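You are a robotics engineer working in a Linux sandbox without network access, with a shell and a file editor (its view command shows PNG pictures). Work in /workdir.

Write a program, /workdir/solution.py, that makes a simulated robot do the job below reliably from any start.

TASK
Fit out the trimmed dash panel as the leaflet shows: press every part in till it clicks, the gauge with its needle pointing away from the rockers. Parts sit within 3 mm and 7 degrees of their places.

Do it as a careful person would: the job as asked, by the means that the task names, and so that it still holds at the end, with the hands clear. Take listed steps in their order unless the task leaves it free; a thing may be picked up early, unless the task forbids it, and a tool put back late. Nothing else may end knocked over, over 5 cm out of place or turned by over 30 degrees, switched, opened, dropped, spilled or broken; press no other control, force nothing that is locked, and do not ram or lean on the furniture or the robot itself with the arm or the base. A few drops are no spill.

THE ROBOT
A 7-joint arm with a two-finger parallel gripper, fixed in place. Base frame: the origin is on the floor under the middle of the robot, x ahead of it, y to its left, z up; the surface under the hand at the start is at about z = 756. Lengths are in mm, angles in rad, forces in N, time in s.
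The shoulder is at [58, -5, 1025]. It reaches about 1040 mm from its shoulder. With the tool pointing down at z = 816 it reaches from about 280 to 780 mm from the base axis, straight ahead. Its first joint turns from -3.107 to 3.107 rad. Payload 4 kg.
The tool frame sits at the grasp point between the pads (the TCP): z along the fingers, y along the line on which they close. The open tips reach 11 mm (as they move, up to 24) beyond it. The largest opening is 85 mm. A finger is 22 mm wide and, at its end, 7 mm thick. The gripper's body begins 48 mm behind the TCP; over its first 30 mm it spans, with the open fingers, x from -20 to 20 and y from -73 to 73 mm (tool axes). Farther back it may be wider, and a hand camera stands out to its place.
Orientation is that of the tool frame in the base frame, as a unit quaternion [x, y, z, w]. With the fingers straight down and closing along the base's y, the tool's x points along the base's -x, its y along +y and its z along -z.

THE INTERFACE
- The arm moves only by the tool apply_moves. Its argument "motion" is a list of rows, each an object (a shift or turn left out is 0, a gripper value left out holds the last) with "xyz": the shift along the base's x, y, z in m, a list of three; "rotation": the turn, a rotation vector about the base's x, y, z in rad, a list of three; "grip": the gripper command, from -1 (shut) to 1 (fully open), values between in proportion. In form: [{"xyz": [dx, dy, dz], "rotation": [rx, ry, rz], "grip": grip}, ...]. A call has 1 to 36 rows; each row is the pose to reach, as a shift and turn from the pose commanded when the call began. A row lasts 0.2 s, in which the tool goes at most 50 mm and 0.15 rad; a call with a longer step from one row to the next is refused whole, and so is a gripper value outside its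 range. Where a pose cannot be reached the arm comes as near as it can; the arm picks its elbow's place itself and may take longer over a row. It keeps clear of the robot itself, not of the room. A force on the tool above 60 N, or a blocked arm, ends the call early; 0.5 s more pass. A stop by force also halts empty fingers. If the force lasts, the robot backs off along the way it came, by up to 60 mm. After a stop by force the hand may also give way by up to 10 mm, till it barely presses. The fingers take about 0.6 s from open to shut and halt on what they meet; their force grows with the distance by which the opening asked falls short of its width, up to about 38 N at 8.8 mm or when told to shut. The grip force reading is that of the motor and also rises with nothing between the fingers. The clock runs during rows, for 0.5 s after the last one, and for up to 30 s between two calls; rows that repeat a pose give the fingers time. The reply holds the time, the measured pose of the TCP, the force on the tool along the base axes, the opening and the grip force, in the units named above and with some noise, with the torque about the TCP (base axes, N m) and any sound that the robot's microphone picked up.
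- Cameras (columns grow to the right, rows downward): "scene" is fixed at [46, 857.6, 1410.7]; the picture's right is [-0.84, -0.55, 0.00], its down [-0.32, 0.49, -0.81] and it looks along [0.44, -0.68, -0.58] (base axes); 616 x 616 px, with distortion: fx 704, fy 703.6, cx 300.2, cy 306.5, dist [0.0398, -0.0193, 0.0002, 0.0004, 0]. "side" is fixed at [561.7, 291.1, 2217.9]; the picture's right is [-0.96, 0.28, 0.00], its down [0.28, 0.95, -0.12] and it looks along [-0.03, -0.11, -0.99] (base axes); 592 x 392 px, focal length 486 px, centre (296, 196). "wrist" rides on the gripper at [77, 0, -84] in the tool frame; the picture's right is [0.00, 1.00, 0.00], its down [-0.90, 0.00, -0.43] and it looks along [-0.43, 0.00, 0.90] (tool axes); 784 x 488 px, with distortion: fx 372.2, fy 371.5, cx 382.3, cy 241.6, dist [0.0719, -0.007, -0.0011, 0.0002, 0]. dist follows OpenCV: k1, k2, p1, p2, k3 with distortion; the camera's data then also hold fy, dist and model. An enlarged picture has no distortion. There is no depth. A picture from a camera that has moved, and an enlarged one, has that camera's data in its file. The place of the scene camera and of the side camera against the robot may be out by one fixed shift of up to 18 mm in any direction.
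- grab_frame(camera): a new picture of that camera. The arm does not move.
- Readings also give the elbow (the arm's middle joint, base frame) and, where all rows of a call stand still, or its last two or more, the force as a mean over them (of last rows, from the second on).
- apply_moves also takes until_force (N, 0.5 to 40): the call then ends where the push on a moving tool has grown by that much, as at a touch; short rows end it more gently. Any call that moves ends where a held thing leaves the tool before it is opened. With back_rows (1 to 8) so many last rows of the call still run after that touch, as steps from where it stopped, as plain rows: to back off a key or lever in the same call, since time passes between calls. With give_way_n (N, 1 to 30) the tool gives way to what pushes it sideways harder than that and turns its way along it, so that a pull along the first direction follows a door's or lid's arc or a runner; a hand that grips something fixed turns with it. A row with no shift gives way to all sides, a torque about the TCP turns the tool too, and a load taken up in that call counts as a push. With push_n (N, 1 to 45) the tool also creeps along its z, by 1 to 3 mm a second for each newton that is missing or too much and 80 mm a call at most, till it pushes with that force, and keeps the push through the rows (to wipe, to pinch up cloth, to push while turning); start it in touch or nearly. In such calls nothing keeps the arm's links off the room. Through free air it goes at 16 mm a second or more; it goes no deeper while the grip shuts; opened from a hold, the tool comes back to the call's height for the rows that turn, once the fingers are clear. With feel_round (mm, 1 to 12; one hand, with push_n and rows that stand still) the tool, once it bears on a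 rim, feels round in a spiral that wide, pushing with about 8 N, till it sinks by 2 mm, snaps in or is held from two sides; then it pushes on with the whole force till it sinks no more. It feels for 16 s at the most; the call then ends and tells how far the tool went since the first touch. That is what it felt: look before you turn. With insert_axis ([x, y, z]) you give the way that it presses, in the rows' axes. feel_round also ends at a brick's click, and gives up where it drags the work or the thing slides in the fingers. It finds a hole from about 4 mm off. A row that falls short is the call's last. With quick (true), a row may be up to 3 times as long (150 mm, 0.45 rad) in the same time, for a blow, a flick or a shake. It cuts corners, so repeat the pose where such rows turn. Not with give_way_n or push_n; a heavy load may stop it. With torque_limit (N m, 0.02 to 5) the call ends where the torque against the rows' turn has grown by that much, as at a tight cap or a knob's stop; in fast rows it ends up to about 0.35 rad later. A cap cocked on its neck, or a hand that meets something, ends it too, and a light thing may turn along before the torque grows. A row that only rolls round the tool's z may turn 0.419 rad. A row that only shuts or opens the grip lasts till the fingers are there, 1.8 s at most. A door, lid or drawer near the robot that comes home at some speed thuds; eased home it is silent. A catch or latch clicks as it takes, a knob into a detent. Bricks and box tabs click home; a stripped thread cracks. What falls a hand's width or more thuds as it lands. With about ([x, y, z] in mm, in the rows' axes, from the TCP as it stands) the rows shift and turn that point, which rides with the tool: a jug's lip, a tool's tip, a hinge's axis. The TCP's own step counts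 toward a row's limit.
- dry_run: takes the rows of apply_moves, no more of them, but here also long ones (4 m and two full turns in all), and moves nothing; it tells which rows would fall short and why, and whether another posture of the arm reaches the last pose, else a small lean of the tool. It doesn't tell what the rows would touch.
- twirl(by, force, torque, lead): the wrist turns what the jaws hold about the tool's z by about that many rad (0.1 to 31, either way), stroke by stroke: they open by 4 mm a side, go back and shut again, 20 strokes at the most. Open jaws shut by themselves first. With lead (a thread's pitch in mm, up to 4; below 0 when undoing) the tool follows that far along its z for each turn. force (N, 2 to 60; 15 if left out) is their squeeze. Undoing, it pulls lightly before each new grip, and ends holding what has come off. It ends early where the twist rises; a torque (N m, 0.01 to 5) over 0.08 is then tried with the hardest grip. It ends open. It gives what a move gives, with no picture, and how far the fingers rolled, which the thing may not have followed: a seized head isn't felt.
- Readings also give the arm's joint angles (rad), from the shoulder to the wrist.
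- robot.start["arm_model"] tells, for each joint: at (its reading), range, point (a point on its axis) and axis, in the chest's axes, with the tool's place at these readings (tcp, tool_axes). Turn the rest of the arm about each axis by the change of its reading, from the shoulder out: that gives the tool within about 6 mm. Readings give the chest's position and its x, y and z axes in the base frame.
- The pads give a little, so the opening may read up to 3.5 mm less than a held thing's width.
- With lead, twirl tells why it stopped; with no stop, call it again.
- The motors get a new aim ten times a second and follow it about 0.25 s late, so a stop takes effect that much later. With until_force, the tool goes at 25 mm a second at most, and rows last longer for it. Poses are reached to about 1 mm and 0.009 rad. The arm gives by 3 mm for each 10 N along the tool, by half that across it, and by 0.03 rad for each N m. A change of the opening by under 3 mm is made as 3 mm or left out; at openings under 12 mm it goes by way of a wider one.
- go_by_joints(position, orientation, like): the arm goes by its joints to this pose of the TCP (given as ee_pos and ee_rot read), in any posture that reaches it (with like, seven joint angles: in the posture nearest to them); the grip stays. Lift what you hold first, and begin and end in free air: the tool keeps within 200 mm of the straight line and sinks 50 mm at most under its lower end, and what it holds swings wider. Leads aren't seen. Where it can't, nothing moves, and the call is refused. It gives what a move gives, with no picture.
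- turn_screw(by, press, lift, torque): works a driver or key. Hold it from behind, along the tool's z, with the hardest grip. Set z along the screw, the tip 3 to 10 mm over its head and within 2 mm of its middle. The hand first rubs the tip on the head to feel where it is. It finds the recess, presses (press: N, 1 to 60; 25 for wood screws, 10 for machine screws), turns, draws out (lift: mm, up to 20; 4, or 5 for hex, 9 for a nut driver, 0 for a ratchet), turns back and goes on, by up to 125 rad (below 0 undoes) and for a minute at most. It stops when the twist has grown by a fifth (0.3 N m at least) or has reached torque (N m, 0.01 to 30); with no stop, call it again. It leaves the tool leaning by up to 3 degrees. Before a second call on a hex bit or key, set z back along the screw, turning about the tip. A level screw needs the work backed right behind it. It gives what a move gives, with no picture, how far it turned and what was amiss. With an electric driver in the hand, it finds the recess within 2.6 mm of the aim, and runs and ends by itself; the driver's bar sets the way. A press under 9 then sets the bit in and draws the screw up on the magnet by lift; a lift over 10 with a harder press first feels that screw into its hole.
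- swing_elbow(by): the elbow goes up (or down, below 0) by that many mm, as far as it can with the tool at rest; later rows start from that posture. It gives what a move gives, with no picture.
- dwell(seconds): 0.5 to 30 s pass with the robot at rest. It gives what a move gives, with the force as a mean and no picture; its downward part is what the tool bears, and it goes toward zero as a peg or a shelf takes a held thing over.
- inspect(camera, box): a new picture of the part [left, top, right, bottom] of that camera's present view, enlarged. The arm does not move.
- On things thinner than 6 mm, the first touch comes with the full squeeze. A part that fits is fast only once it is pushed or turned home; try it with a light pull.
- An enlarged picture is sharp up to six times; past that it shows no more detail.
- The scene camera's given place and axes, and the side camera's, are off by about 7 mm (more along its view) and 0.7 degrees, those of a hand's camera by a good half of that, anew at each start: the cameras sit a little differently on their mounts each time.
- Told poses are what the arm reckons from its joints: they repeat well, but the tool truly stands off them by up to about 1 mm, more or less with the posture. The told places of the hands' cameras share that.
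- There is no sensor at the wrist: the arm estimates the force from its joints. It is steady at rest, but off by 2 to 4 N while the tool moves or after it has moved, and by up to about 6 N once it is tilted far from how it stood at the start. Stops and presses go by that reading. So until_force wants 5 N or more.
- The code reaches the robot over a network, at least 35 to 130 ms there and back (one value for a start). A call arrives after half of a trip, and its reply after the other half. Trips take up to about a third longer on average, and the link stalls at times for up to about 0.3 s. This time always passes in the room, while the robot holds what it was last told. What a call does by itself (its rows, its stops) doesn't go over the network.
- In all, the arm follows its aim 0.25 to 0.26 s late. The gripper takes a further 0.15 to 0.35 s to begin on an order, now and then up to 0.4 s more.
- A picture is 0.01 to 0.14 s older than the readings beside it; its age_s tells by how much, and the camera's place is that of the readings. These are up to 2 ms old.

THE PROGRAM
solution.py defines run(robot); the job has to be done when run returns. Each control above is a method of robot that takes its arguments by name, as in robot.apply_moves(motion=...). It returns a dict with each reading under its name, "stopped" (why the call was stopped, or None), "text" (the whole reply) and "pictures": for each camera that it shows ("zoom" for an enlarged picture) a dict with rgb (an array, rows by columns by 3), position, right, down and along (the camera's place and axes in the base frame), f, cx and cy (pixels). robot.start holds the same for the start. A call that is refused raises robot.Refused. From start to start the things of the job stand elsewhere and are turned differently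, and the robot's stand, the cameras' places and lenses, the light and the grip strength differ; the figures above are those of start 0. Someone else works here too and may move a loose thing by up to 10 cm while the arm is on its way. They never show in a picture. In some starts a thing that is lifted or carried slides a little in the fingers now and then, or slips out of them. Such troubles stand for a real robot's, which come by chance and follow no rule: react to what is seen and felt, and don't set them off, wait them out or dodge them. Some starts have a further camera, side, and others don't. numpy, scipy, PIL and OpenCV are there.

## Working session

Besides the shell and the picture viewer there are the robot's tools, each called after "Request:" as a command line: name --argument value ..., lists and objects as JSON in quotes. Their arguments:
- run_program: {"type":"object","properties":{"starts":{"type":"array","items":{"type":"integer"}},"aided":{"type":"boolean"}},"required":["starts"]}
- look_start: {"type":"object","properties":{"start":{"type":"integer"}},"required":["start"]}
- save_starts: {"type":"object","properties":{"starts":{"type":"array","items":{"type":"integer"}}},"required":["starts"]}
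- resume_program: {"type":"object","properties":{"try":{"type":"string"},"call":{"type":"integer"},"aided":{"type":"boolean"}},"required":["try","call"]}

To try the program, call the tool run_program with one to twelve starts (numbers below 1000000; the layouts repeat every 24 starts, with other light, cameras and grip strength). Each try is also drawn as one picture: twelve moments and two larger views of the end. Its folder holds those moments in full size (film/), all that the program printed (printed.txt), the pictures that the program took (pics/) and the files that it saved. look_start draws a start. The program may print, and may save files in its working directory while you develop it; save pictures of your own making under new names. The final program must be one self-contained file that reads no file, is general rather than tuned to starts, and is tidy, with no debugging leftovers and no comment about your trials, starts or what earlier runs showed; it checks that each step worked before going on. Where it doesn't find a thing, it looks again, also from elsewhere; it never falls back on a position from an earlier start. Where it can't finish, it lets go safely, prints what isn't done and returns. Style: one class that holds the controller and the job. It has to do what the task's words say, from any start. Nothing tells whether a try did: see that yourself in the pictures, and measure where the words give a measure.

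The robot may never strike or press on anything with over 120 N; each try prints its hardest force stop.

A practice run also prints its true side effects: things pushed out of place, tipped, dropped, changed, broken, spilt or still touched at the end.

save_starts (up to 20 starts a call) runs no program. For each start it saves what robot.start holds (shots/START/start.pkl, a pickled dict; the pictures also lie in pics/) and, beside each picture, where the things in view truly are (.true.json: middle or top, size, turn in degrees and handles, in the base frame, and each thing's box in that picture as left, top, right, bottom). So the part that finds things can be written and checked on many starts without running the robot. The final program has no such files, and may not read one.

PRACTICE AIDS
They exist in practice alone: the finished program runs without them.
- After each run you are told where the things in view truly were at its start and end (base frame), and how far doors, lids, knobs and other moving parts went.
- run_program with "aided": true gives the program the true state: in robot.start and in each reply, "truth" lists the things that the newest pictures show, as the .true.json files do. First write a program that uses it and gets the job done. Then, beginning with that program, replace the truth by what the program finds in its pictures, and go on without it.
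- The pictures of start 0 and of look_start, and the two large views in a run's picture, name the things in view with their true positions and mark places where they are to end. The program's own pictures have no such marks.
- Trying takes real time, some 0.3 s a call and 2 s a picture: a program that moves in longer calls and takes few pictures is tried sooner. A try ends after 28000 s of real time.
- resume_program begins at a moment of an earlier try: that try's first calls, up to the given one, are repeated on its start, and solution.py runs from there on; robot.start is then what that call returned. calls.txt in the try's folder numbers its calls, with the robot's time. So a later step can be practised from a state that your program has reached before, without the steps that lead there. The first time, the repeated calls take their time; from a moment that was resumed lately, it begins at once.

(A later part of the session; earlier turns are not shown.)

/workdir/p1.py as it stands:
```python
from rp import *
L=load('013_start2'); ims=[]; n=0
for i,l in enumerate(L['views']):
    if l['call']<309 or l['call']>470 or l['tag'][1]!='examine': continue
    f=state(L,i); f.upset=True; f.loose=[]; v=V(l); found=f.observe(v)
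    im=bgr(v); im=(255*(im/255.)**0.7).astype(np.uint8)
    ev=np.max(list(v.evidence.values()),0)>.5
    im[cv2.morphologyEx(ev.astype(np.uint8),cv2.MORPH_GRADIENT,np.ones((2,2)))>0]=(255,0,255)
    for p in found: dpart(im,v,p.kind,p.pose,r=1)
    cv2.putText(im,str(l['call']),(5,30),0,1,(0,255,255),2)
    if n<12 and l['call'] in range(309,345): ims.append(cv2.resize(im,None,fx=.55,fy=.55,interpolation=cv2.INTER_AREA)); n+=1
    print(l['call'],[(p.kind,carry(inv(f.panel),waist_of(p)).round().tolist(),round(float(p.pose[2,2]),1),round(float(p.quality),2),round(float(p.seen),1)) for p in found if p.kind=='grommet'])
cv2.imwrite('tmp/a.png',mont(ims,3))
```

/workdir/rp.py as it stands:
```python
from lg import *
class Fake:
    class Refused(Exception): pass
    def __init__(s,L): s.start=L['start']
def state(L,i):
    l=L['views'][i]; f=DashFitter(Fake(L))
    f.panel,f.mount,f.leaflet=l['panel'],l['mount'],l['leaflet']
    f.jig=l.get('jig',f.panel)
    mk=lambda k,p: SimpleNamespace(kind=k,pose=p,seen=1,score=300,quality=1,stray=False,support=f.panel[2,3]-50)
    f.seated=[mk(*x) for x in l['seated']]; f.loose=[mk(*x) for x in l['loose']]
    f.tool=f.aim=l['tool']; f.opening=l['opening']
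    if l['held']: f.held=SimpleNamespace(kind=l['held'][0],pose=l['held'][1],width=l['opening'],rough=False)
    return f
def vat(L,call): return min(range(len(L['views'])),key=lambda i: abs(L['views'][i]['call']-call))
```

Request:
run_program --starts '[14,15,17,18,19,20]' --aided true

```text
start 14: the program ran to its end; ended at 910 s after 427 calls; force stops 0; side effects: dp switch green on the floor; picture: runs/019_start14/film.png
truly, at the start (base frame, mm): round air vent middle [337.0, 672.0, 754.0], turned 20.0 degrees; round air vent middle [102.0, 760.0, 754.0], turned 178.0 degrees; round gauge middle [331.0, 231.0, 755.0], turned -54.0 degrees; orange horn button middle [767.0, 300.0, 754.0], turned 104.0 degrees; white accessory port middle [548.0, 149.0, 753.0], turned 17.0 degrees; cable grommet middle [456.0, 532.0, 749.0], turned -155.0 degrees; cable grommet middle [178.0, 596.0, 749.0], turned 8.0 degrees; white push clip middle [-35.0, 704.0, 751.0], turned 127.0 degrees; white push clip middle [127.0, 403.0, 751.0], turned -64.0 degrees; white push clip middle [216.0, 515.0, 751.0], turned -89.0 degrees; white push clip middle [206.0, 470.0, 751.0], turned 19.0 degrees; red pilot lens middle [217.0, 297.0, 753.0], turned 166.0 degrees; red rocker middle [755.0, 169.0, 755.0], turned -156.0 degrees; yellow pilot lens middle [682.0, 27.0, 753.0], turned -118.0 degrees; yellow rocker middle [618.0, 295.0, 755.0], turned -152.0 degrees; green pilot lens middle [683.0, 100.0, 753.0], turned -150.0 degrees
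truly, at the end (base frame, mm): round air vent middle [483.0, 344.0, 786.0], turned 76.0 degrees; round air vent middle [344.0, 482.0, 786.0], turned 179.0 degrees; round gauge middle [417.0, 417.0, 784.0], turned -45.0 degrees; orange horn button middle [767.0, 300.0, 754.0], turned 104.0 degrees; white accessory port middle [548.0, 149.0, 753.0], turned 17.0 degrees; cable grommet middle [460.0, 531.0, 749.0], turned -149.0 degrees; cable grommet middle [178.0, 596.0, 749.0], turned 8.0 degrees; white push clip middle [-35.0, 704.0, 751.0], turned 127.0 degrees; white push clip middle [127.0, 403.0, 751.0], turned -64.0 degrees; white push clip middle [216.0, 515.0, 751.0], turned -89.0 degrees; white push clip middle [206.0, 470.0, 751.0], turned 19.0 degrees; red pilot lens middle [339.0, 419.0, 789.0], turned 165.0 degrees; red rocker middle [304.0, 384.0, 787.0], turned -45.0 degrees; yellow pilot lens middle [366.0, 393.0, 789.0], turned -119.0 degrees; yellow rocker middle [331.0, 357.0, 787.0], turned 136.0 degrees; green pilot lens middle [393.0, 366.0, 789.0], turned -142.0 degrees
> vent #43 83s x0.91 DROP R#53 S X#65:0.85 snap@24
> gauge #83 73s x0.79 DROP R#93 S X#105:0.70^ H0.65/0 snap@23
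> red rocker #198 201s x0.76 DROP R#208 S X#220:0.71!0.1^ STOP#225[the held thing left the to] R#225[has slipped] S X#237:0.69!0.1^ PINCHl0.0,w0.0,b4.3 R#242D#243 S X#259:0.70!0.1 F snap@20
> green rocker #296 338s x0.77 DROP R#306 S*7 X#330:0.30!-0.4^ X#337:0.29!-0.7^ X#344:0.34!-0.0^ S*26 X#404:0.29!-0.1 X#411:0.27!-0.3 X#418:0.27!-0.4 S*3 S
Stopped, as no green rocker was found.
Not fitted: green rocker, blue rocker, horn, port, grommet, grommet, clip, clip, clip, clip.
cpu 175.0 calls 427 t 910.0 feels 2 swings 3

start 15: the program ran to its end; ended at 2361 s after 1015 calls; force stops 0; side effects: none; picture: runs/019_start15/film.png
truly, at the start (base frame, mm): round air vent middle [157.0, 718.0, 754.0], turned -63.0 degrees; round air vent middle [228.0, 810.0, 754.0], turned -129.0 degrees; round gauge middle [605.0, 316.0, 755.0], turned 135.0 degrees; orange horn button middle [360.0, 244.0, 754.0], turned -105.0 degrees; white accessory port middle [648.0, 75.0, 753.0], turned 8.0 degrees; cable grommet middle [159.0, 607.0, 749.0], turned -7.0 degrees; cable grommet middle [208.0, 363.0, 749.0], turned -143.0 degrees; white push clip middle [158.0, 494.0, 751.0], turned 148.0 degrees; white push clip middle [118.0, 461.0, 751.0], turned 62.0 degrees; white push clip middle [224.0, 642.0, 751.0], turned 73.0 degrees; white push clip middle [278.0, 685.0, 751.0], turned 125.0 degrees; red pilot lens middle [401.0, 183.0, 753.0], turned -7.0 degrees; red rocker middle [626.0, 171.0, 755.0], turned 87.0 degrees; yellow pilot lens middle [423.0, 223.0, 753.0], turned 62.0 degrees; yellow rocker middle [269.0, 352.0, 755.0], turned -15.0 degrees; green pilot lens middle [644.0, 223.0, 753.0], turned 29.0 degrees
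truly, at the end (base frame, mm): round air vent middle [483.0, 415.0, 786.0], turned 82.0 degrees; round air vent middle [345.0, 554.0, 786.0], turned -129.0 degrees; round gauge middle [418.0, 488.0, 784.0], turned -45.0 degrees; orange horn button middle [297.0, 520.0, 789.0], turned -94.0 degrees; white accessory port middle [450.0, 367.0, 786.0], turned 1.0 degrees; cable grommet middle [267.0, 486.0, 789.0], turned -5.0 degrees; cable grommet middle [416.0, 338.0, 789.0], turned -135.0 degrees; white push clip middle [340.0, 613.0, 787.0], turned 144.0 degrees; white push clip middle [432.0, 300.0, 787.0], turned 35.0 degrees; white push clip middle [542.0, 411.0, 787.0], turned 96.0 degrees; white push clip middle [229.0, 502.0, 787.0], turned 126.0 degrees; red pilot lens middle [340.0, 491.0, 789.0], turned -10.0 degrees; red rocker middle [304.0, 455.0, 787.0], turned -45.0 degrees; yellow pilot lens middle [367.0, 464.0, 789.0], turned 53.0 degrees; yellow rocker middle [331.0, 429.0, 787.0], turned -45.0 degrees; green pilot lens middle [394.0, 437.0, 789.0], turned 27.0 degrees
> vent #41 77s x0.93 DROP R#51 S X#62:0.88 snap@21
> gauge #80 108s x0.62 DROP R#90 S X#102:0.74!0.2^ H0.68/-58 H0.65/0 snap@22
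> red rocker #205 148s x0.77 DROP R#215 S X#227:0.72!0.2^ R#232D#233 S X#250:0.73 snap@19
> green rocker #284 135s x0.85 DROP R#294 S X#305:0.77!0.1 R#310D#311 S X#327:0.76!0.1 snap@20
> horn #364 117s x0.71 DROP R#374 S X#386:0.41!-1.0 X#394:0.40!-0.9 X#401:0.63 snap@18
> port #418 164s x0.80 DROP R#428 S X#440:0.29!0.6 X#447:0.72!-1.0 R#452D#453 S X#471:0.68!0.2 snap@18
> grommet #488 108s S*3 X#502:0.83 DROP R#509 S X#521:0.84 snap@25
> clip #582 264s x0.46 x0.80 DROP R#594 S X#606:0.66!-1.0 R#611D#612 S X#629:0.00!0.0^ X#635:0.73!-1.0 R#640D#641 S X#660:0.71!-0.5 R#665D#666 S X#682:0.80!0.3 snap@21
> clip #699 248s X#706:0.74!-1.0 R#711D#712 S X#730:0.61^ R#730[no room to grasp] S X#742:0.78!0.0 R#747D#748 S X#764:0.65^ R#764[no room to grasp] S X#776:0.80!0.4 snap@18
> clip #793 655s S X#803:0.19!-0.3^ X#810:0.17!0.3^ X#817:0.21!0.7^ X#824:0.21!-0.7^ X#831:0.67^ R#831[no room to grasp] S X#843:0.20!0.4^ X#850:0.19!0.3^ X#857:0.15!0.4^ X#864:0.17!-0.9^ X#871:0.39!-0.7^ X#878:0.14!-0.7^ X#885:0.20!-0.7^ X#892:0.20!0.7^ X#899:0.27!0.7^ X#906:0.64!-1.0^ R#911D#912 S X#930:0.79!0.0 R#935D#936 S X#952:0.81!0.3 DRO
All parts have clicked in.
cpu 306.6 calls 1015 t 2360.5 feels 2 swings 20

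start 17: the program ran to its end; ended at 1403 s after 688 calls; force stops 0; side effects: none; picture: runs/019_start17/film.png
truly, at the start (base frame, mm): round air vent middle [405.0, 497.0, 754.0], turned 23.0 degrees; round air vent middle [252.0, 542.0, 754.0], turned -69.0 degrees; round gauge middle [474.0, 76.0, 755.0], turned 86.0 degrees; orange horn button middle [762.0, 148.0, 754.0], turned -84.0 degrees; white accessory port middle [547.0, 43.0, 753.0], turned -146.0 degrees; cable grommet middle [596.0, 390.0, 749.0], turned -43.0 degrees; cable grommet middle [425.0, 596.0, 749.0], turned 76.0 degrees; white push clip middle [407.0, 180.0, 751.0], turned 86.0 degrees; white push clip middle [456.0, 632.0, 751.0], turned -81.0 degrees; white push clip middle [322.0, 503.0, 751.0], turned -142.0 degrees; white push clip middle [364.0, 214.0, 751.0], turned -78.0 degrees; red pilot lens middle [414.0, 116.0, 753.0], turned 74.0 degrees; red rocker middle [693.0, 14.0, 755.0], turned 87.0 degrees; yellow pilot lens middle [571.0, -3.0, 753.0], turned -92.0 degrees; yellow rocker middle [837.0, -173.0, 755.0], turned 10.0 degrees; green pilot lens middle [721.0, 108.0, 753.0], turned 112.0 degrees
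truly, at the end (base frame, mm): round air vent middle [625.0, 203.0, 786.0], turned 22.0 degrees; round air vent middle [486.0, 342.0, 786.0], turned -69.0 degrees; round gauge middle [559.0, 276.0, 784.0], turned -45.0 degrees; orange horn button middle [438.0, 308.0, 789.0], turned -85.0 degrees; white accessory port middle [591.0, 155.0, 786.0], turned 64.0 degrees; cable grommet middle [409.0, 274.0, 789.0], turned -41.0 degrees; cable grommet middle [557.0, 125.0, 789.0], turned 27.0 degrees; white push clip middle [481.0, 401.0, 787.0], turned 109.0 degrees; white push clip middle [371.0, 290.0, 787.0], turned 103.0 degrees; white push clip middle [573.0, 88.0, 787.0], turned 56.0 degrees; white push clip middle [684.0, 198.0, 787.0], turned -81.0 degrees; red pilot lens middle [481.0, 279.0, 789.0], turned 76.0 degrees; red rocker middle [446.0, 244.0, 787.0], turned 135.0 degrees; yellow pilot lens middle [508.0, 252.0, 789.0], turned -94.0 degrees; yellow rocker middle [473.0, 217.0, 787.0], turned -45.0 degrees; green pilot lens middle [535.0, 225.0, 789.0], turned 109.0 degrees
> vent #41 133s x0.86 R#45[is no longer where it was] S X#57:0.85 DROP R#65 S X#77:0.81!0.9^ snap@29
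> gauge #94 82s x0.72 DROP R#104 S X#116:0.64^ H0.63/0 snap@23
> red rocker #209 72s x0.72 DROP R#219 S X#231:0.73^ snap@22
> green rocker #265 101s x0.72 DROP R#275 S*5 X#295:0.73^ snap@21
> horn #331 68s x0.67 DROP R#341 S X#353:0.63^ snap@20
> port #368 89s x0.76 DROP R#377 S*4 X#395:0.59!0.1 snap@25
> grommet #411 69s x0.80 DROP R#421 S X#433:0.78 snap@29
> grommet #451 122s X#458:0.66!-1.0 R#463D#464 S X#482:0.76!0.4 snap@27
> clip #520 74s x0.79 DROP R#530 S X#543:0.70 snap@19
> clip #559 104s X#566:0.75!0.0 PINCHl0.0,w0.0,b5.7 R#571D#572 S X#589:0.76!0.0 snap@20
> clip #606 216s X#613:0.71 DROP R#621 S X#633:0.16!-0.1^ X#640:0.18!-0.9^ X#647:0.67!-1.0^ R#652D#653 S X#669:0.78!0.4 snap@20
All parts have clicked in.
cpu 172.0 calls 688 t 1402.6 feels 0 swings 6

start 18: the program ran to its end; ended at 1414 s after 495 calls; force stops 0; side effects: dp switch red is still touched; picture: runs/019_start18/film.png
truly, at the start (base frame, mm): round air vent middle [587.0, 587.0, 754.0], turned 45.0 degrees; round air vent middle [617.0, 447.0, 754.0], turned 127.0 degrees; round gauge middle [462.0, -327.0, 755.0], turned -80.0 degrees; orange horn button middle [758.0, -105.0, 754.0], turned -31.0 degrees; white accessory port middle [693.0, -92.0, 753.0], turned -79.0 degrees; cable grommet middle [338.0, 197.0, 749.0], turned -165.0 degrees; cable grommet middle [426.0, 359.0, 749.0], turned 45.0 degrees; white push clip middle [503.0, 605.0, 751.0], turned -106.0 degrees; white push clip middle [292.0, 380.0, 751.0], turned -88.0 degrees; white push clip middle [350.0, 304.0, 751.0], turned -13.0 degrees; white push clip middle [412.0, 561.0, 751.0], turned -120.0 degrees; red pilot lens middle [522.0, -130.0, 753.0], turned 57.0 degrees; red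 rocker middle [653.0, -210.0, 755.0], turned 14.0 degrees; yellow pilot lens middle [432.0, -72.0, 753.0], turned -91.0 degrees; yellow rocker middle [457.0, -233.0, 755.0], turned -61.0 degrees; green pilot lens middle [550.0, -65.0, 753.0], turned 115.0 degrees
truly, at the end (base frame, mm): round air vent middle [536.0, 53.0, 786.0], turned 43.0 degrees; round air vent middle [536.0, 249.0, 786.0], turned 127.0 degrees; round gauge middle [541.0, 151.0, 784.0], turned -89.0 degrees; orange horn button middle [758.0, -105.0, 754.0], turned -31.0 degrees; white accessory port middle [693.0, -92.0, 753.0], turned -79.0 degrees; cable grommet middle [338.0, 197.0, 749.0], turned -165.0 degrees; cable grommet middle [426.0, 359.0, 749.0], turned 45.0 degrees; white push clip middle [503.0, 605.0, 751.0], turned -106.0 degrees; white push clip middle [292.0, 380.0, 751.0], turned -88.0 degrees; white push clip middle [350.0, 304.0, 751.0], turned -13.0 degrees; white push clip middle [412.0, 561.0, 751.0], turned -120.0 degrees; red pilot lens middle [488.0, 208.0, 789.0], turned 56.0 degrees; red rocker middle [5.0, -164.0, 57.0], turned -88.0 degrees; yellow pilot lens middle [488.0, 170.0, 789.0], turned -43.0 degrees; yellow rocker middle [457.0, -233.0, 755.0], turned -61.0 degrees; green pilot lens middle [488.0, 132.0, 789.0], turned 155.0 degrees
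> vent #43 79s x0.92 DROP R#53 S X#64:0.84 snap@26
> gauge #80 230s x0.71 DROP R#90 S X#102:0.60!-1.0 R#107D#108 S X#126:0.70!0.2 STOP#131[the held thing left the to] R#131[has slipped] S X#145:0.55 X#152:0.53 H0.67/1 snap@18
> red rocker #240 925s x0.76 thud, thud@-2 DROP R#250 S*4 X#269:0.00!-0.4^ X#276:0.32!-0.5 X#283:0.26!0.0 X#290:0.30!-0.4 X#297:0.28!-1.0 S S X#309:0.00!-0.7^ S S X#321:0.06!-0.0^ S*9 X#349:0.03!-0.4^ S*3 X#362:0.31!-0.1 X#371:0.31!-0.1 X#378:0.31!-0.1 X#385:0.30!-0.4 X#392:0.33!-0.3 X#399:0.30!-0.3 S X#408:0.28!0.1 S S X#420:0.00!-0.7^ S*3 X#435:0.00
Stopped, as no red rocker was found.
Not fitted: red rocker, yellow rocker, green rocker, blue rocker, horn, port, grommet, grommet, clip, clip, clip, clip.
cpu 380.7 calls 495 t 1414.1 feels 0 swings 12

start 19: the program ran to its end; ended at 1506 s after 728 calls; force stops 0; side effects: none; picture: runs/019_start19/film.png
truly, at the start (base frame, mm): round air vent middle [109.0, 653.0, 754.0], turned -28.0 degrees; round air vent middle [322.0, 606.0, 754.0], turned -13.0 degrees; round gauge middle [671.0, 145.0, 755.0], turned -76.0 degrees; orange horn button middle [892.0, 37.0, 754.0], turned 103.0 degrees; white accessory port middle [744.0, 241.0, 753.0], turned 117.0 degrees; cable grommet middle [358.0, 242.0, 749.0], turned -155.0 degrees; cable grommet middle [287.0, 689.0, 749.0], turned 48.0 degrees; white push clip middle [137.0, 444.0, 751.0], turned 148.0 degrees; white push clip middle [289.0, 414.0, 751.0], turned 174.0 degrees; white push clip middle [431.0, 231.0, 751.0], turned 84.0 degrees; white push clip middle [202.0, 383.0, 751.0], turned -88.0 degrees; red pilot lens middle [734.0, 71.0, 753.0], turned 134.0 degrees; red rocker middle [533.0, 51.0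, 755.0], turned 139.0 degrees; yellow pilot lens middle [844.0, 70.0, 753.0], turned -176.0 degrees; yellow rocker middle [766.0, 157.0, 755.0], turned -29.0 degrees; green pilot lens middle [662.0, 256.0, 753.0], turned -88.0 degrees
truly, at the end (base frame, mm): round air vent middle [589.0, 309.0, 786.0], turned -20.0 degrees; round air vent middle [451.0, 448.0, 786.0], turned -15.0 degrees; round gauge middle [523.0, 382.0, 784.0], turned -45.0 degrees; orange horn button middle [403.0, 414.0, 789.0], turned -104.0 degrees; white accessory port middle [555.0, 261.0, 786.0], turned -100.0 degrees; cable grommet middle [521.0, 231.0, 789.0], turned -159.0 degrees; cable grommet middle [373.0, 380.0, 789.0], turned 63.0 degrees; white push clip middle [446.0, 506.0, 787.0], turned 145.0 degrees; white push clip middle [537.0, 193.0, 787.0], turned -170.0 degrees; white push clip middle [648.0, 303.0, 787.0], turned 85.0 degrees; white push clip middle [335.0, 396.0, 787.0], turned 162.0 degrees; red pilot lens middle [446.0, 385.0, 789.0], turned 134.0 degrees; red rocker middle [410.0, 349.0, 787.0], turned 134.0 degrees; yellow pilot lens middle [472.0, 358.0, 789.0], turned -178.0 degrees; yellow rocker middle [437.0, 322.0, 787.0], turned -46.0 degrees; green pilot lens middle [499.0, 331.0, 789.0], turned -86.0 degrees
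> vent #43 83s x0.84 DROP R#53 S X#65:0.67 snap@28
> gauge #82 104s x0.57 DROP R#92 S X#104:0.42^ X#111:0.55^ H0.61/-0 snap@20
> red rocker #205 75s x0.69 DROP R#215 S X#227:0.62^ snap@17
> green rocker #261 74s x0.66 DROP R#271 S X#283:0.60 snap@19
> horn #315 305s x0.56 DROP R#325 S X#337:0.39!-1.0 X#344:0.41!-1.0 X#352:0.36!-0.9 S*5 X#368:0.54!-0.7 X#374:0.56!-0.7 R#379D#380 S X#397:0.36!-1.0 X#404:0.52!0.3 X#411:0.35!-0.9 X#418:0.56!0.3 snap@17
> port #435 137s x0.70 DROP R#445 S X#457:0.56!0.2 R#462D#463 S X#481:0.67 F snap@17
> grommet #498 66s x0.79 DROP R#507 S X#519:0.58 snap@26
> grommet #535 47s X#543:0.70 snap@26
> clip #578 74s x0.71 DROP R#588 S X#600:0.66 snap@19
> clip #618 53s X#625:0.64!0.4 snap@19
> clip #641 211s x- x- x- S S X#657:0.33!0.0^ S S X#669:0.02 X#676:0.13!-0.4^ X#683:0.14!-0.4^ X#690:0.63 DROP R#698 S X#710:0.70!0.4 snap@17
All parts have clicked in.
cpu 175.7 calls 728 t 1505.7 feels 1 swings 6

start 20: the program ran to its end; ended at 1673 s after 797 calls; force stops 0; side effects: none; picture: runs/019_start20/film.png
truly, at the start (base frame, mm): round air vent middle [271.0, 569.0, 754.0], turned -149.0 degrees; round air vent middle [179.0, 461.0, 754.0], turned -129.0 degrees; round gauge middle [659.0, 238.0, 755.0], turned 113.0 degrees; orange horn button middle [646.0, 68.0, 754.0], turned -101.0 degrees; white accessory port middle [559.0, 106.0, 753.0], turned -10.0 degrees; cable grommet middle [366.0, 518.0, 749.0], turned 14.0 degrees; cable grommet middle [45.0, 583.0, 749.0], turned -145.0 degrees; white push clip middle [135.0, 312.0, 751.0], turned 39.0 degrees; white push clip middle [190.0, 295.0, 751.0], turned -6.0 degrees; white push clip middle [-14.0, 512.0, 751.0], turned -39.0 degrees; white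 push clip middle [121.0, 348.0, 751.0], turned 138.0 degrees; red pilot lens middle [318.0, 167.0, 753.0], turned 0.0 degrees; red rocker middle [386.0, 65.0, 755.0], turned -38.0 degrees; yellow pilot lens middle [632.0, -1.0, 753.0], turned 31.0 degrees; yellow rocker middle [541.0, 346.0, 755.0], turned 118.0 degrees; green pilot lens middle [340.0, 129.0, 753.0], turned 107.0 degrees
truly, at the end (base frame, mm): round air vent middle [483.0, 274.0, 786.0], turned -148.0 degrees; round air vent middle [345.0, 413.0, 786.0], turned -129.0 degrees; round gauge middle [418.0, 347.0, 784.0], turned -46.0 degrees; orange horn button middle [297.0, 379.0, 789.0], turned -170.0 degrees; white accessory port middle [449.0, 226.0, 786.0], turned -73.0 degrees; cable grommet middle [415.0, 196.0, 789.0], turned -117.0 degrees; cable grommet middle [267.0, 345.0, 789.0], turned -148.0 degrees; white push clip middle [229.0, 361.0, 787.0], turned 68.0 degrees; white push clip middle [542.0, 269.0, 787.0], turned -6.0 degrees; white push clip middle [340.0, 471.0, 787.0], turned -41.0 degrees; white push clip middle [431.0, 159.0, 787.0], turned 71.0 degrees; red pilot lens middle [340.0, 350.0, 789.0], turned 2.0 degrees; red rocker middle [304.0, 315.0, 787.0], turned -45.0 degrees; yellow pilot lens middle [367.0, 323.0, 789.0], turned 32.0 degrees; yellow rocker middle [331.0, 288.0, 787.0], turned 134.0 degrees; green pilot lens middle [393.0, 296.0, 789.0], turned 97.0 degrees
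> vent #42 77s x0.81 DROP R#52 S X#64:0.75^ snap@27
> gauge #80 146s x0.60 DROP R#90 S X#102:0.56!0.2 R#107D#108 S X#127:0.56 H0.54/-1 snap@28
> red lens #145 53s x0.49 X#155:0.54 F snap@21
> yellow lens #171 49s x0.51 X#180:0.51 snap@22
> green lens #195 53s x0.51 X#204:0.56 F snap@20
> blue lens #222 50s x0.55 X#231:0.56 snap@21
> red rocker #247 69s x0.66 DROP R#257 S X#269:0.65^ snap@24
> yellow rocker #284 53s x0.53 X#293:0.54 snap@22
> green rocker #309 138s x0.69 DROP R#319 S*3 X#335:0.60!0.1 R#340D#341 S X#357:0.60!0.1 snap@24
> horn #391 255s x0.53 X#400:0.49 X#407:0.49 DROP R#415 S X#427:0.46!-1.0 X#434:0.49!-1.0 X#441:0.53!-1.0 R#446D#447 S X#464:0.35!-1.0 X#471:0.32!-0.9 X#478:0.56!0.3 snap@21
> port #494 107s x0.72 DROP R#504 S X#518:0.51!0.2 X#526:0.54!0.2 snap@20
> grommet #544 122s x0.63 DROP R#553 S*3 X#570:0.62!-1.0 R#575D#576 S X#594:0.70 snap@23
> grommet #609 97s X#616:0.65!0.0 R#621D#622 S X#638:0.63!0.4 snap@22
> clip #670 67s x0.72 DROP R#680 S X#692:0.69 snap@17
> clip #707 116s X#714:0.72!-0.0 R#719D#720 S X#736:0.69 F[] snap@22
> clip #753 90s X#760:0.78!0.4 DROP R#768 S X#781:0.74!0.4 snap@22
All parts have clicked in.
cpu 191.1 calls 797 t 1672.5 feels 3 swings 13
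```

```bash
cd /workdir && ls && wc -l src/*.py && cat build.py && cat src/p1.py
```

```text
a1.py
a2.py
a3.py
an1.py
ba0.py
bak
build.py
c1.py
c2.py
c3.py
c4.py
col.py
core.py
dv.py
e1.py
e2.py
ed.py
ev.py
g1.py
h1.py
h2.py
h3.py
h4.py
lg.py
lib0.py
meas.py
mont.py
p1.py
p2.py
p3.py
p4.py
p5.py
p6.py
p7.py
p8.py
pics
q1.py
q2.py
q3.py
q4.py
q5.py
q6.py
q7.py
q8.py
q9.py
refine.py
rp.py
runs
sh.py
shots
solution.py
src
start0
t1.py
t2.py
t3.py
t4.py
t5.py
t6.py
tmp
vis0.py
   23 src/dev.py
  363 src/p1.py
  279 src/p2.py
  346 src/p3.py
  238 src/p5.py
  510 src/p6.py
    7 src/x1.py
   49 src/x2.py
   15 src/x3.py
 1830 total
import sys,glob
parts=sorted(glob.glob('/workdir/src/p[0-9].py'))
src=''.join(open(p).read() for p in parts)
open('/workdir/core.py','w').write(src)
extra=''.join('\n\n'+open(f'/workdir/src/{n}.py').read() for n in sys.argv[1:])
open('/workdir/solution.py','w').write(src+extra)
"""Fit out the dash panel: find each part, carry it to its hole and press it in till it clicks.

Lengths are in mm, angles in rad, forces in N. A pose is a 4 x 4 matrix. The panel's frame lies in
the middle of its face, x along the rows of holes and y from the rockers toward the vents. A part's
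frame lies in the foot of its stem, z toward its head, y along a rocker or the gauge's needle.
"""
import re
from types import SimpleNamespace

import cv2
import numpy as np
from numpy.linalg import inv, norm
from scipy.ndimage import maximum_filter1d
from scipy.optimize import least_squares
from scipy.spatial.transform import Rotation

# ---------------------------------------------------------------- the kit

COLOURS = {'red': -57, 'yellow': -19, 'green': 19, 'blue': 57}

# The leaflet's steps in their order: the part and its place on the panel.
STEPS = [('vent', -98, 40), ('vent', 98, 40), ('gauge', 0, 45),
         *[(f'{colour} lens', x, -8) for colour, x in COLOURS.items()],
         *[(f'{colour} rocker', x, -58) for colour, x in COLOURS.items()],
         ('horn', -108, -18), ('port', 108, -18), ('grommet', -105, -63), ('grommet', 105, -63),
         *[('clip', x, y) for y in (78, -78) for x in (-143, 143)]]

# Each part's section from foot to top: radius (or half sizes), height, and the paint up to there.
SECTIONS = {
    'vent': [(23, 0, 'black'), (24, 1, 'black'), (24, 18, 'black'), (29, 18, 'black'),
             (29, 26, 'black'), (27.1, 28, 'black'), (21.5, 28, 'black'), (20.1, 27.2, 'black'),
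             (18.5, 27.2, 'grey'), (15.1, 27.2, 'black'), (13.5, 27.2, 'grey'), (10.1, 27.2, 'black'),
             (8.5, 27.2, 'grey'), (3.3, 27.2, 'black'), (0, 27.2, 'grey')],
    'gauge': [(20, 0, 'black'), (21, 1, 'black'), (21, 23, 'black'), (26.1, 23, 'chrome'),
              (26.1, 29.2, 'chrome'), (24.7, 30.8, 'chrome'), (22.3, 31.2, 'chrome'), (2.6, 31.2, 'white'),
              (0, 31.2, 'black')],
    'horn': [(10, 0, 'black'), (11, 1, 'black'), (11, 17, 'black'), (15, 17, 'chrome'),
             (15, 23, 'chrome'), (14, 24, 'chrome'), (10.5, 24, 'chrome'), (10.5, 27.7, 'orange'),
             (9, 29, 'orange'), (0, 29, 'orange')],
    'port': [(11.5, 0, 'chrome'), (12.5, 1, 'chrome'), (12.5, 18, 'chrome'), (16, 18, 'white'),
             (16, 26, 'white'), (15, 26.6, 'white'), (10.4, 27, 'white'), (0, 27, 'chrome')],
    'grommet': [(9, 0, 'black'), (10, 1, 'black'), (10, 10, 'black'), (14, 10, 'black'),
                (14, 16, 'black'), (12, 18, 'black'), (5, 18, 'black'), (0, 18, 'chrome')],
    'clip': [(2.5, 0, 'white'), (3.5, 1, 'white'), (3.5, 14, 'white'), (8, 14, 'white'),
             (8, 20.3, 'white'), (6.5, 22, 'white'), (0, 22, 'white')],
    **{f'{colour} lens': [(5, 0, 'black'), (6, 1, 'black'), (6, 14, 'black'), (9, 14, 'chrome'),
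                          (9, 20.7, 'chrome'), (8.3, 21.5, 'chrome'), (7.4, 21.5, 'chrome'),
                          (7.1, 24.3, colour), (4.5, 26.1, colour), (0, 26.8, colour)]
       for colour in COLOURS},
    **{f'{colour} rocker': [((8, 14.5), 0, 'black'), ((9, 15.5), 1, 'black'), ((9, 15.5), 18, 'black'),
                            ((11, 18), 18, 'black'), ((11, 18), 23.5, 'black'), ((10.7, 17.5), 24, 'black'),
                            ((8, 14), 24, 'black'), ((8, 14), 29.4, colour), ((7, 14), 30, colour),
                            (0, 30, colour)]
       for colour in COLOURS}}
STEM, HEAD = 3, 5       # the rings of a shape at which the stem and the head's wall end
ROCKER_SAG = 2.0        # of the middle of its cap
HOLE_PLAY = 0.3
SHEET = 2.7

# How each paint looks against the table (see tones_of): its range of brightness, the ends of its
# line of tints, and how far a tint strays from the line.
PAINTS = {'table': [(-1.0, 0.3, (0.03, -0.03), (-0.06, 0.06), 0.045), (0.1, 0.4, (0, 0), (-0.1, 0.11), 0.04)],
          'jig': [(-4, 0.5, (0.05, 0), (0.18, -0.1), 0.07)],
          'black': [(-4, -0.1, (-0.15, 0.15), (-0.21, 0.22), 0.05), (-4, -0.75, (-0.2, 0.2), (0.1, -0.1), 0.3)],
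          'grey': [(-0.25, 0.62, (-0.14, 0.13), (-0.21, 0.23), 0.045)],
          'white': [(0.45, 3, (-0.13, 0.11), (-0.21, 0.21), 0.05), (0, 0.5, (-0.1, 0.08), (-0.17, 0.16), 0.04)],
          'red': [(-4, 3, (0.25, 0.18), (1.3, 0.03), 0.1)],
          'orange': [(-4, 3, (0.3, -0.33), (0.52, -0.85), 0.1), (0.5, 3, (-0.03, 0.02), (0.2, -0.25), 0.05)],
          'yellow': [(-4, 3, (-0.1, -0.35), (0.05, -1.6), 0.1)],
          'green': [(-4, 3, (-0.47, 0), (-1.2, -0.43), 0.11)],
          'blue': [(-4, 3, (-0.4, 0.45), (-0.9, 1.1), 0.11)],
          'chrome': []}
SEATED_PAINTS = {kind: ('grey', 'white', 'black', 'table') for kind in SECTIONS
                 if any(row[2] == 'chrome' for row in SECTIONS[kind])}
PANEL_TONE = (0.52, -0.19, 0.2)
EDGE_STEP = 0.55        # between the samples across an edge, in tolerances of a fit

# The bench about the middle of the jig: middle, half sizes, top and the paints that the thing shows.
TABLE_DEPTH = 50
TABLE = (0, 135, 645, 346, -TABLE_DEPTH)
STRIPS = [(311, -115, 90.5, 18, -34, ('table', 'black', 'grey', 'white')),
          (-311, -115, 90.5, 15.5, -34, ('table', 'black', 'grey', 'white'))]
JIG_PAINTS = ('table', 'jig', 'orange', 'yellow', 'black', 'grey', 'white')
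FIXTURES = [*STRIPS, (0, 0, 178, 113, -38, JIG_PAINTS), (0, 0, 96, 110, -24, JIG_PAINTS),
            (0, 0, 175, 50, -24, JIG_PAINTS), (0, 0, 160, 95, 0, JIG_PAINTS)]
LEAFLET_WIDTH, LEAFLET_DEPTH, LEAFLET_HEIGHT = 421, 150, 258
USUAL_PANEL_HEIGHT = 790
SURVEY = [(330, -70), (330, 170), (0, 10), (-330, 170), (-330, -70)]
FAR_SURVEY = [(-480, 20), (-400, 320), (0, 160), (400, 320), (480, 20), (0, -150)]

# ---------------------------------------------------------------- the robot

UPPER_ARM, FOREARM, WRIST_TO_TCP = 420.8, 314.3, 309.5
CAMERA_PLACE = np.array([76.9, 0, -84.7])
CAMERA_PITCH = 0.445
FULL_OPENING = 85.0
PUSH_STIFFNESS = 1.6    # N for each mm by which the tool is sent past a stop
UP = np.array([0.0, 0.0, 1.0])


# ---------------------------------------------------------------- poses

def pose(axes=np.eye(3), position=(0, 0, 0)):
    """The pose, or the array of poses, with these axes at this position."""
    axes, position = np.asarray(axes), np.asarray(position)
    result = np.zeros(np.broadcast_shapes(axes.shape[:-2], position.shape[:-1]) + (4, 4))
    result[..., :3, :3], result[..., :3, 3], result[..., 3, 3] = axes, position, 1
    return result


def turn(vector):
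    return Rotation.from_rotvec(vector).as_matrix()


def turn_between(first, second):
    """The rotation vector, in base axes, that takes the first pose's axes to the second's."""
    return Rotation.from_matrix(second[..., :3, :3] @ first[:3, :3].T).as_rotvec()


def level(position, yaw=0.0):
    return pose(turn(np.multiply.outer(yaw, UP)), position)


def shifted(frame, shift):
    return pose(frame[..., :3, :3], frame[..., :3, 3] + shift)


def carry(frame, points):
    """Points given in a frame, seen from outside it."""
    return np.asarray(points) @ np.swapaxes(frame[..., :3, :3], -1, -2) + (
        frame[..., None, :3, 3] if frame.ndim > 2 else frame[:3, 3])


def wrap(angle, period=2 * np.pi):
    return (angle + period / 2) % period - period / 2


def yaw_of(frame):
    return np.arctan2(frame[..., 1, 0], frame[..., 0, 0])


def unit(vectors):
    return vectors / np.maximum(norm(vectors, axis=-1, keepdims=True), 1e-9)


def grid(*ranges):
    """All combinations of the values given, one to a row."""
    return np.stack(np.meshgrid(*ranges, indexing='ij'), -1).reshape(-1, len(ranges)).astype(float)


# ---------------------------------------------------------------- arm and hand

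def tool_axes(heading, lean):
    """Tool axes with the camera's side toward heading; lean swings the fingers toward that side."""
    heading, lean = np.broadcast_arrays(heading, lean)
    ahead = np.stack([np.cos(heading), np.sin(heading), 0 * heading], -1)
    cos, sin = np.cos(lean)[..., None], np.sin(lean)[..., None]
    return np.stack([cos * ahead + sin * UP, np.cross(ahead, UP), sin * ahead - cos * UP], -1)


def tool_angles(tool):
    """Heading and lean of a tool pose."""
    lean = np.arctan2(tool[..., 2, 0], -tool[..., 2, 2])
    ahead = np.cos(lean)[..., None] * tool[..., :3, 0] + np.sin(lean)[..., None] * tool[..., :3, 2]
    return np.arctan2(ahead[..., 1], ahead[..., 0]), lean


def arm_joints(tools, shoulder, slack=0.0):
    """Elbow-up joint angles for an array of tool poses, and whether each is comfortably in reach."""
    wrist = tools[:, :3, 3] - WRIST_TO_TCP * tools[:, :3, 2] - shoulder
    bend = (norm(wrist, axis=1) ** 2 - UPPER_ARM ** 2 - FOREARM ** 2) / (2 * UPPER_ARM * FOREARM)
    elbow = np.arccos(np.clip(bend, -1, 1))
    base = np.arctan2(wrist[:, 1], wrist[:, 0])
    lift = (np.arctan2(norm(wrist[:, :2], axis=1), wrist[:, 2])
            - np.arctan2(FOREARM * np.sin(elbow), UPPER_ARM + FOREARM * np.cos(elbow)))
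    forearm = Rotation.from_euler('ZY', np.c_[base, lift + elbow]).as_matrix()
    hand = np.swapaxes(forearm, 1, 2) @ tools[:, :3, :3] * [-1, -1, 1]
    twist = -np.arctan2(hand[:, 1, 2], hand[:, 0, 2])
    pitch = np.arccos(np.clip(hand[:, 2, 2], -1, 1))
    roll = -np.arctan2(hand[:, 2, 1], -hand[:, 2, 0])
    joints = np.c_[base, lift, 0 * base, elbow, twist, pitch, roll]
    lowest = np.array([-2.8, 0.22, -1, 0.35, -1.9, 0.27, -2.8]) - slack
    highest = np.array([2.8, 2.0, 1, 2.38, 1.9, 1.9, 2.8]) + slack
    return joints, ((joints > lowest) & (joints < highest)).all(1)


def tip_depth(opening):
    """How far the fingertips reach beyond the TCP: they swing on an arc."""
    return np.sqrt(57.49 ** 2 - (opening / 2 - 5.65) ** 2) - 33


def hand_pieces(opening):
    """Corners of the convex pieces of the fingers and the palm, in the tool's frame."""
    side, tip = opening / 2, tip_depth(opening)
    pieces = [grid((-11, 11), (side, side + 7), (tip, tip - 38)),
              grid((-7, 7), (side + 7, side + 14), (tip - 5, tip - 38)),
              np.r_[grid((-19, 19), (side - 2, side + 14), [tip - 36]),
                    grid((-19, 19), [min(side, 20)], [-55]),
                    grid((-12, 12), [side + 42], (tip - 48, -65))],
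              grid((-38, 38), (0, 60), (-70, -90))]
    return pieces + [piece * [1, -1, 1] for piece in pieces]


def pad_points(opening):
    """Points on the ends of both pads, in the tool's frame."""
    side, depths = opening / 2, tip_depth(opening) - np.array([0, 8, 18])
    return grid(np.linspace(-11, 11, 5), (-side - 7, -side, side, side + 7), depths)


def hand_points(opening):
    """Points on the outside of the hand, in the tool's frame."""
    side, tip = opening / 2, tip_depth(opening)
    outer_link = np.linspace((side + 33, tip - 42), (64 + 0.25 * side, -60 - 0.55 * side), 5)
    half = np.vstack([
        grid((-7, 0, 7), [side + 14], tip - np.array([5, 14, 24])),
        grid((-19, 0, 19), side + np.array([0, 11, 22]), [tip - 36]),
        *(grid((-11, 11), [y], [z]) for y, z in outer_link),
        grid((-20, 0, 20), np.linspace(0, side + 28, 5), [-48]),
        grid((64, 77, 90, 103), (0, 14), (-78, -110)),
        grid((45, 65, 85), (26, 39, 52), (-125, -160)),
        grid((-59, -47, -35), (0, 17), (-80, -125))])
    angle, depth = grid(np.arange(8) * np.pi / 4, (-85, -125, -170, -220, -280, -350)).T
    wrist = np.c_[46 * np.cos(angle), 46 * np.sin(angle), depth]
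    return np.r_[pad_points(opening), half, half * [1, -1, 1], wrist]


# ---------------------------------------------------------------- obstacles

def block(frame, x, y, half_x, half_y, top, rounding=0.0, slope=0.0):
    """An obstacle solid from the floor up to its top, given in a level frame; it may rise along y."""
    return [*carry(frame, (x, y, top)), yaw_of(frame), half_x, half_y, rounding, slope]


def block_distances(points, blocks):
    """How far each point lies beside each block, and how far above it."""
    x, y, top, yaw, half_x, half_y, rounding, slope = np.asarray(blocks, np.float32).T
    points = np.asarray(points, np.float32)[..., None]
    dx, dy = points[..., 0, :] - x, points[..., 1, :] - y
    along, across = dx * np.cos(yaw) + dy * np.sin(yaw), dy * np.cos(yaw) - dx * np.sin(yaw)
    dx, dy = abs(along) - half_x, abs(across) - half_y
    beside = np.hypot(np.maximum(dx, 0), np.maximum(dy, 0)) + np.minimum(np.maximum(dx, dy), 0)
    return beside - rounding, (points[..., 2, :] - top - slope * across) / np.hypot(1, slope)


def ray_hits(eye, rays, obstacle, floor, margin):
    """Whether rays from an eye meet a block, a margin larger, above the floor."""
    x, y, top, yaw, half_x, half_y, _, slope = obstacle
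    frame = level((x, y, top), yaw)
    normals = np.array([(1, 0, 0), (-1, 0, 0), (0, 1, 0), (0, -1, 0), (0, -slope, 1), (0, 0, -1)])
    limits = np.array([half_x, half_x, half_y, half_y, 0, top - floor - margin]) + margin
    enter, leave = np.zeros(rays.shape[:-1], np.float32), np.full(rays.shape[:-1], 1e9, np.float32)
    for normal, room in zip(normals @ frame[:3, :3].T, limits - normals @ carry(inv(frame), eye)):
        rate = rays @ normal.astype(np.float32) + 1e-9
        enter = np.where(rate < 0, np.maximum(enter, room / rate), enter)
        leave = np.where(rate > 0, np.minimum(leave, room / rate), leave)
    return enter < leave


def bench_blocks(jig):
    """The table first, then the things fixed on it."""
    return [block(jig, 0, 0, 2000, 2000, -TABLE_DEPTH)] + [block(jig, *row[:5]) for row in FIXTURES]


def leaflet_blocks(foot, half_width):
    """The leaflet on its stand, from a frame in the middle of its bottom edge."""
    half_depth, slope = LEAFLET_DEPTH / 2, LEAFLET_HEIGHT / LEAFLET_DEPTH
    return [block(foot, 0, half_depth, half_width, half_depth, LEAFLET_HEIGHT / 2, slope=slope),
            block(foot, 0, 3 * half_depth, half_width, half_depth, LEAFLET_HEIGHT / 2, slope=-slope)]


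def clearance(tools, points, blocks):
    """The least distance from the points, carried by each tool pose, to any block."""
    return np.maximum(*block_distances(carry(tools, points), blocks)).min(axis=(-1, -2))


# ---------------------------------------------------------------- shapes

def outline(halves, square):
    """Corners of a level section with these half sizes."""
    if square:
        return np.array([(1, 0), (1, 1), (0, 1), (-1, 1), (-1, 0), (-1, -1), (0, -1), (1, -1)]) * halves
    angles = np.arange(40) * np.pi / 20
    return np.c_[np.cos(angles), np.sin(angles)] * halves


def sample_lines(starts, ends, spacing):
    """Points along straight lines: their line's number, the points, the length each stands for."""
    lengths = norm(ends - starts, axis=1)
    counts = np.ceil(lengths / spacing).astype(int)
    line = np.repeat(np.arange(len(counts)), counts)
    share = np.concatenate([(np.arange(count) + 0.5) / count for count in counts if count])
    return line, starts[line] + share[:, None] * (ends - starts)[line], lengths[line] / counts[line]


def make_shape(kind):
    """A part's mesh of rings, and points along all its edges with the faces on either side."""
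    section, square = [(0, 0, None)] + SECTIONS[kind], 'rocker' in kind
    halves = np.array([np.broadcast_to(row[0], 2) for row in section], float)
    heights = np.array([row[1] for row in section], float)
    paints = np.array([row[2] for row in section[1:]])
    rings = np.array([np.insert(outline(half, square), 2, z, axis=1) for half, z in zip(halves, heights)])
    if square:
        rings[-3:, :, 2] -= ROCKER_SAG * (rings[-3:, :, 1] == 0)
    following = np.roll(rings, -1, axis=1)
    normals = unit(np.cross(following[1:] - rings[:-1], rings[1:] - following[:-1]))
    faces = np.arange(normals[..., 0].size).reshape(normals.shape[:2])
    starts = np.r_[rings[1:-1], rings[:-1]].reshape(-1, 3)
    ends = np.r_[following[1:-1], rings[1:]].reshape(-1, 3)
    sides = np.c_[np.r_[faces[:-1], faces].ravel(), np.r_[faces[1:], np.roll(faces, 1, 1)].ravel()]
    line, points, lengths = sample_lines(starts, ends, 2.5)
    sides = sides[line]
    return SimpleNamespace(
        kind=kind, square=square, halves=halves, heights=heights, paints=paints, rings=rings,
        corners=rings.reshape(-1, 3), stem_length=heights[STEM], height=heights.max(),
        waist=np.array([0, 0, (heights[STEM] + heights[HEAD]) / 2]),
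        points=points, tangents=unit(ends - starts)[line], lengths=lengths,
        normals=normals.reshape(-1, 3)[sides], sides=paints[sides // faces.shape[1]])


SHAPES = {kind: make_shape(kind) for kind in SECTIONS}


def inside(shape, points):
    """Whether points, given in a part's frame, lie within the part."""
    x, y, z = np.moveaxis(points, -1, 0)
    heights = np.minimum(shape.heights, shape.heights[-1] - ROCKER_SAG * shape.square)
    half_x, half_y = (np.interp(z, heights, half, left=0, right=0) - 0.1 for half in shape.halves.T)
    return (abs(x) < half_x) & (abs(y) < half_y) if shape.square else np.hypot(x, y) < half_x


def waist_of(part):
    """The middle of a part's head."""
    return carry(part.pose, SHAPES[part.kind].waist)


def squeezed(held):
    """A held part's pose in the tool's frame once the pads have squared it and brought it to the middle."""
    closing = held.pose[1, :3] * [1, 1, 0]
    if SHAPES[held.kind].square:
        closing = closing * (abs(closing) == abs(closing).max())
    axes = turn(np.cross(held.pose[:3, :3] @ unit(closing), (0, 1, 0)) * (not held.rough)) @ held.pose[:3, :3]
    return pose(axes, waist_of(held) * [1, 0, 1] - axes @ SHAPES[held.kind].waist)


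def overlap(first, second):
    """Whether two parts would stand in each other's place."""
    widths = SHAPES[first.kind].halves[HEAD, 0] + SHAPES[second.kind].halves[HEAD, 0]
    return norm((waist_of(first) - waist_of(second))[:2]) < 0.75 * widths


def part_block(part):
    """The obstacle that a part makes."""
    shape = SHAPES[part.kind]
    corners = carry(part.pose, shape.corners)
    if abs(part.pose[2, 2]) > 0.95 and not shape.square:
        middle = waist_of(part)
        return block(level(middle), 0, 0, 0, 0, corners[:, 2].max() - middle[2], shape.halves[HEAD, 0])
    axis = part.pose[:3, 0 if abs(part.pose[2, 2]) > 0.95 else 2]
    frame = level(part.pose[:3, 3], np.arctan2(axis[1], axis[0]))
    corners = carry(inv(frame), corners)
    low, high = corners.min(0), corners.max(0)
    return block(frame, *(low + high)[:2] / 2, *(high - low)[:2] / 2, high[2])
```

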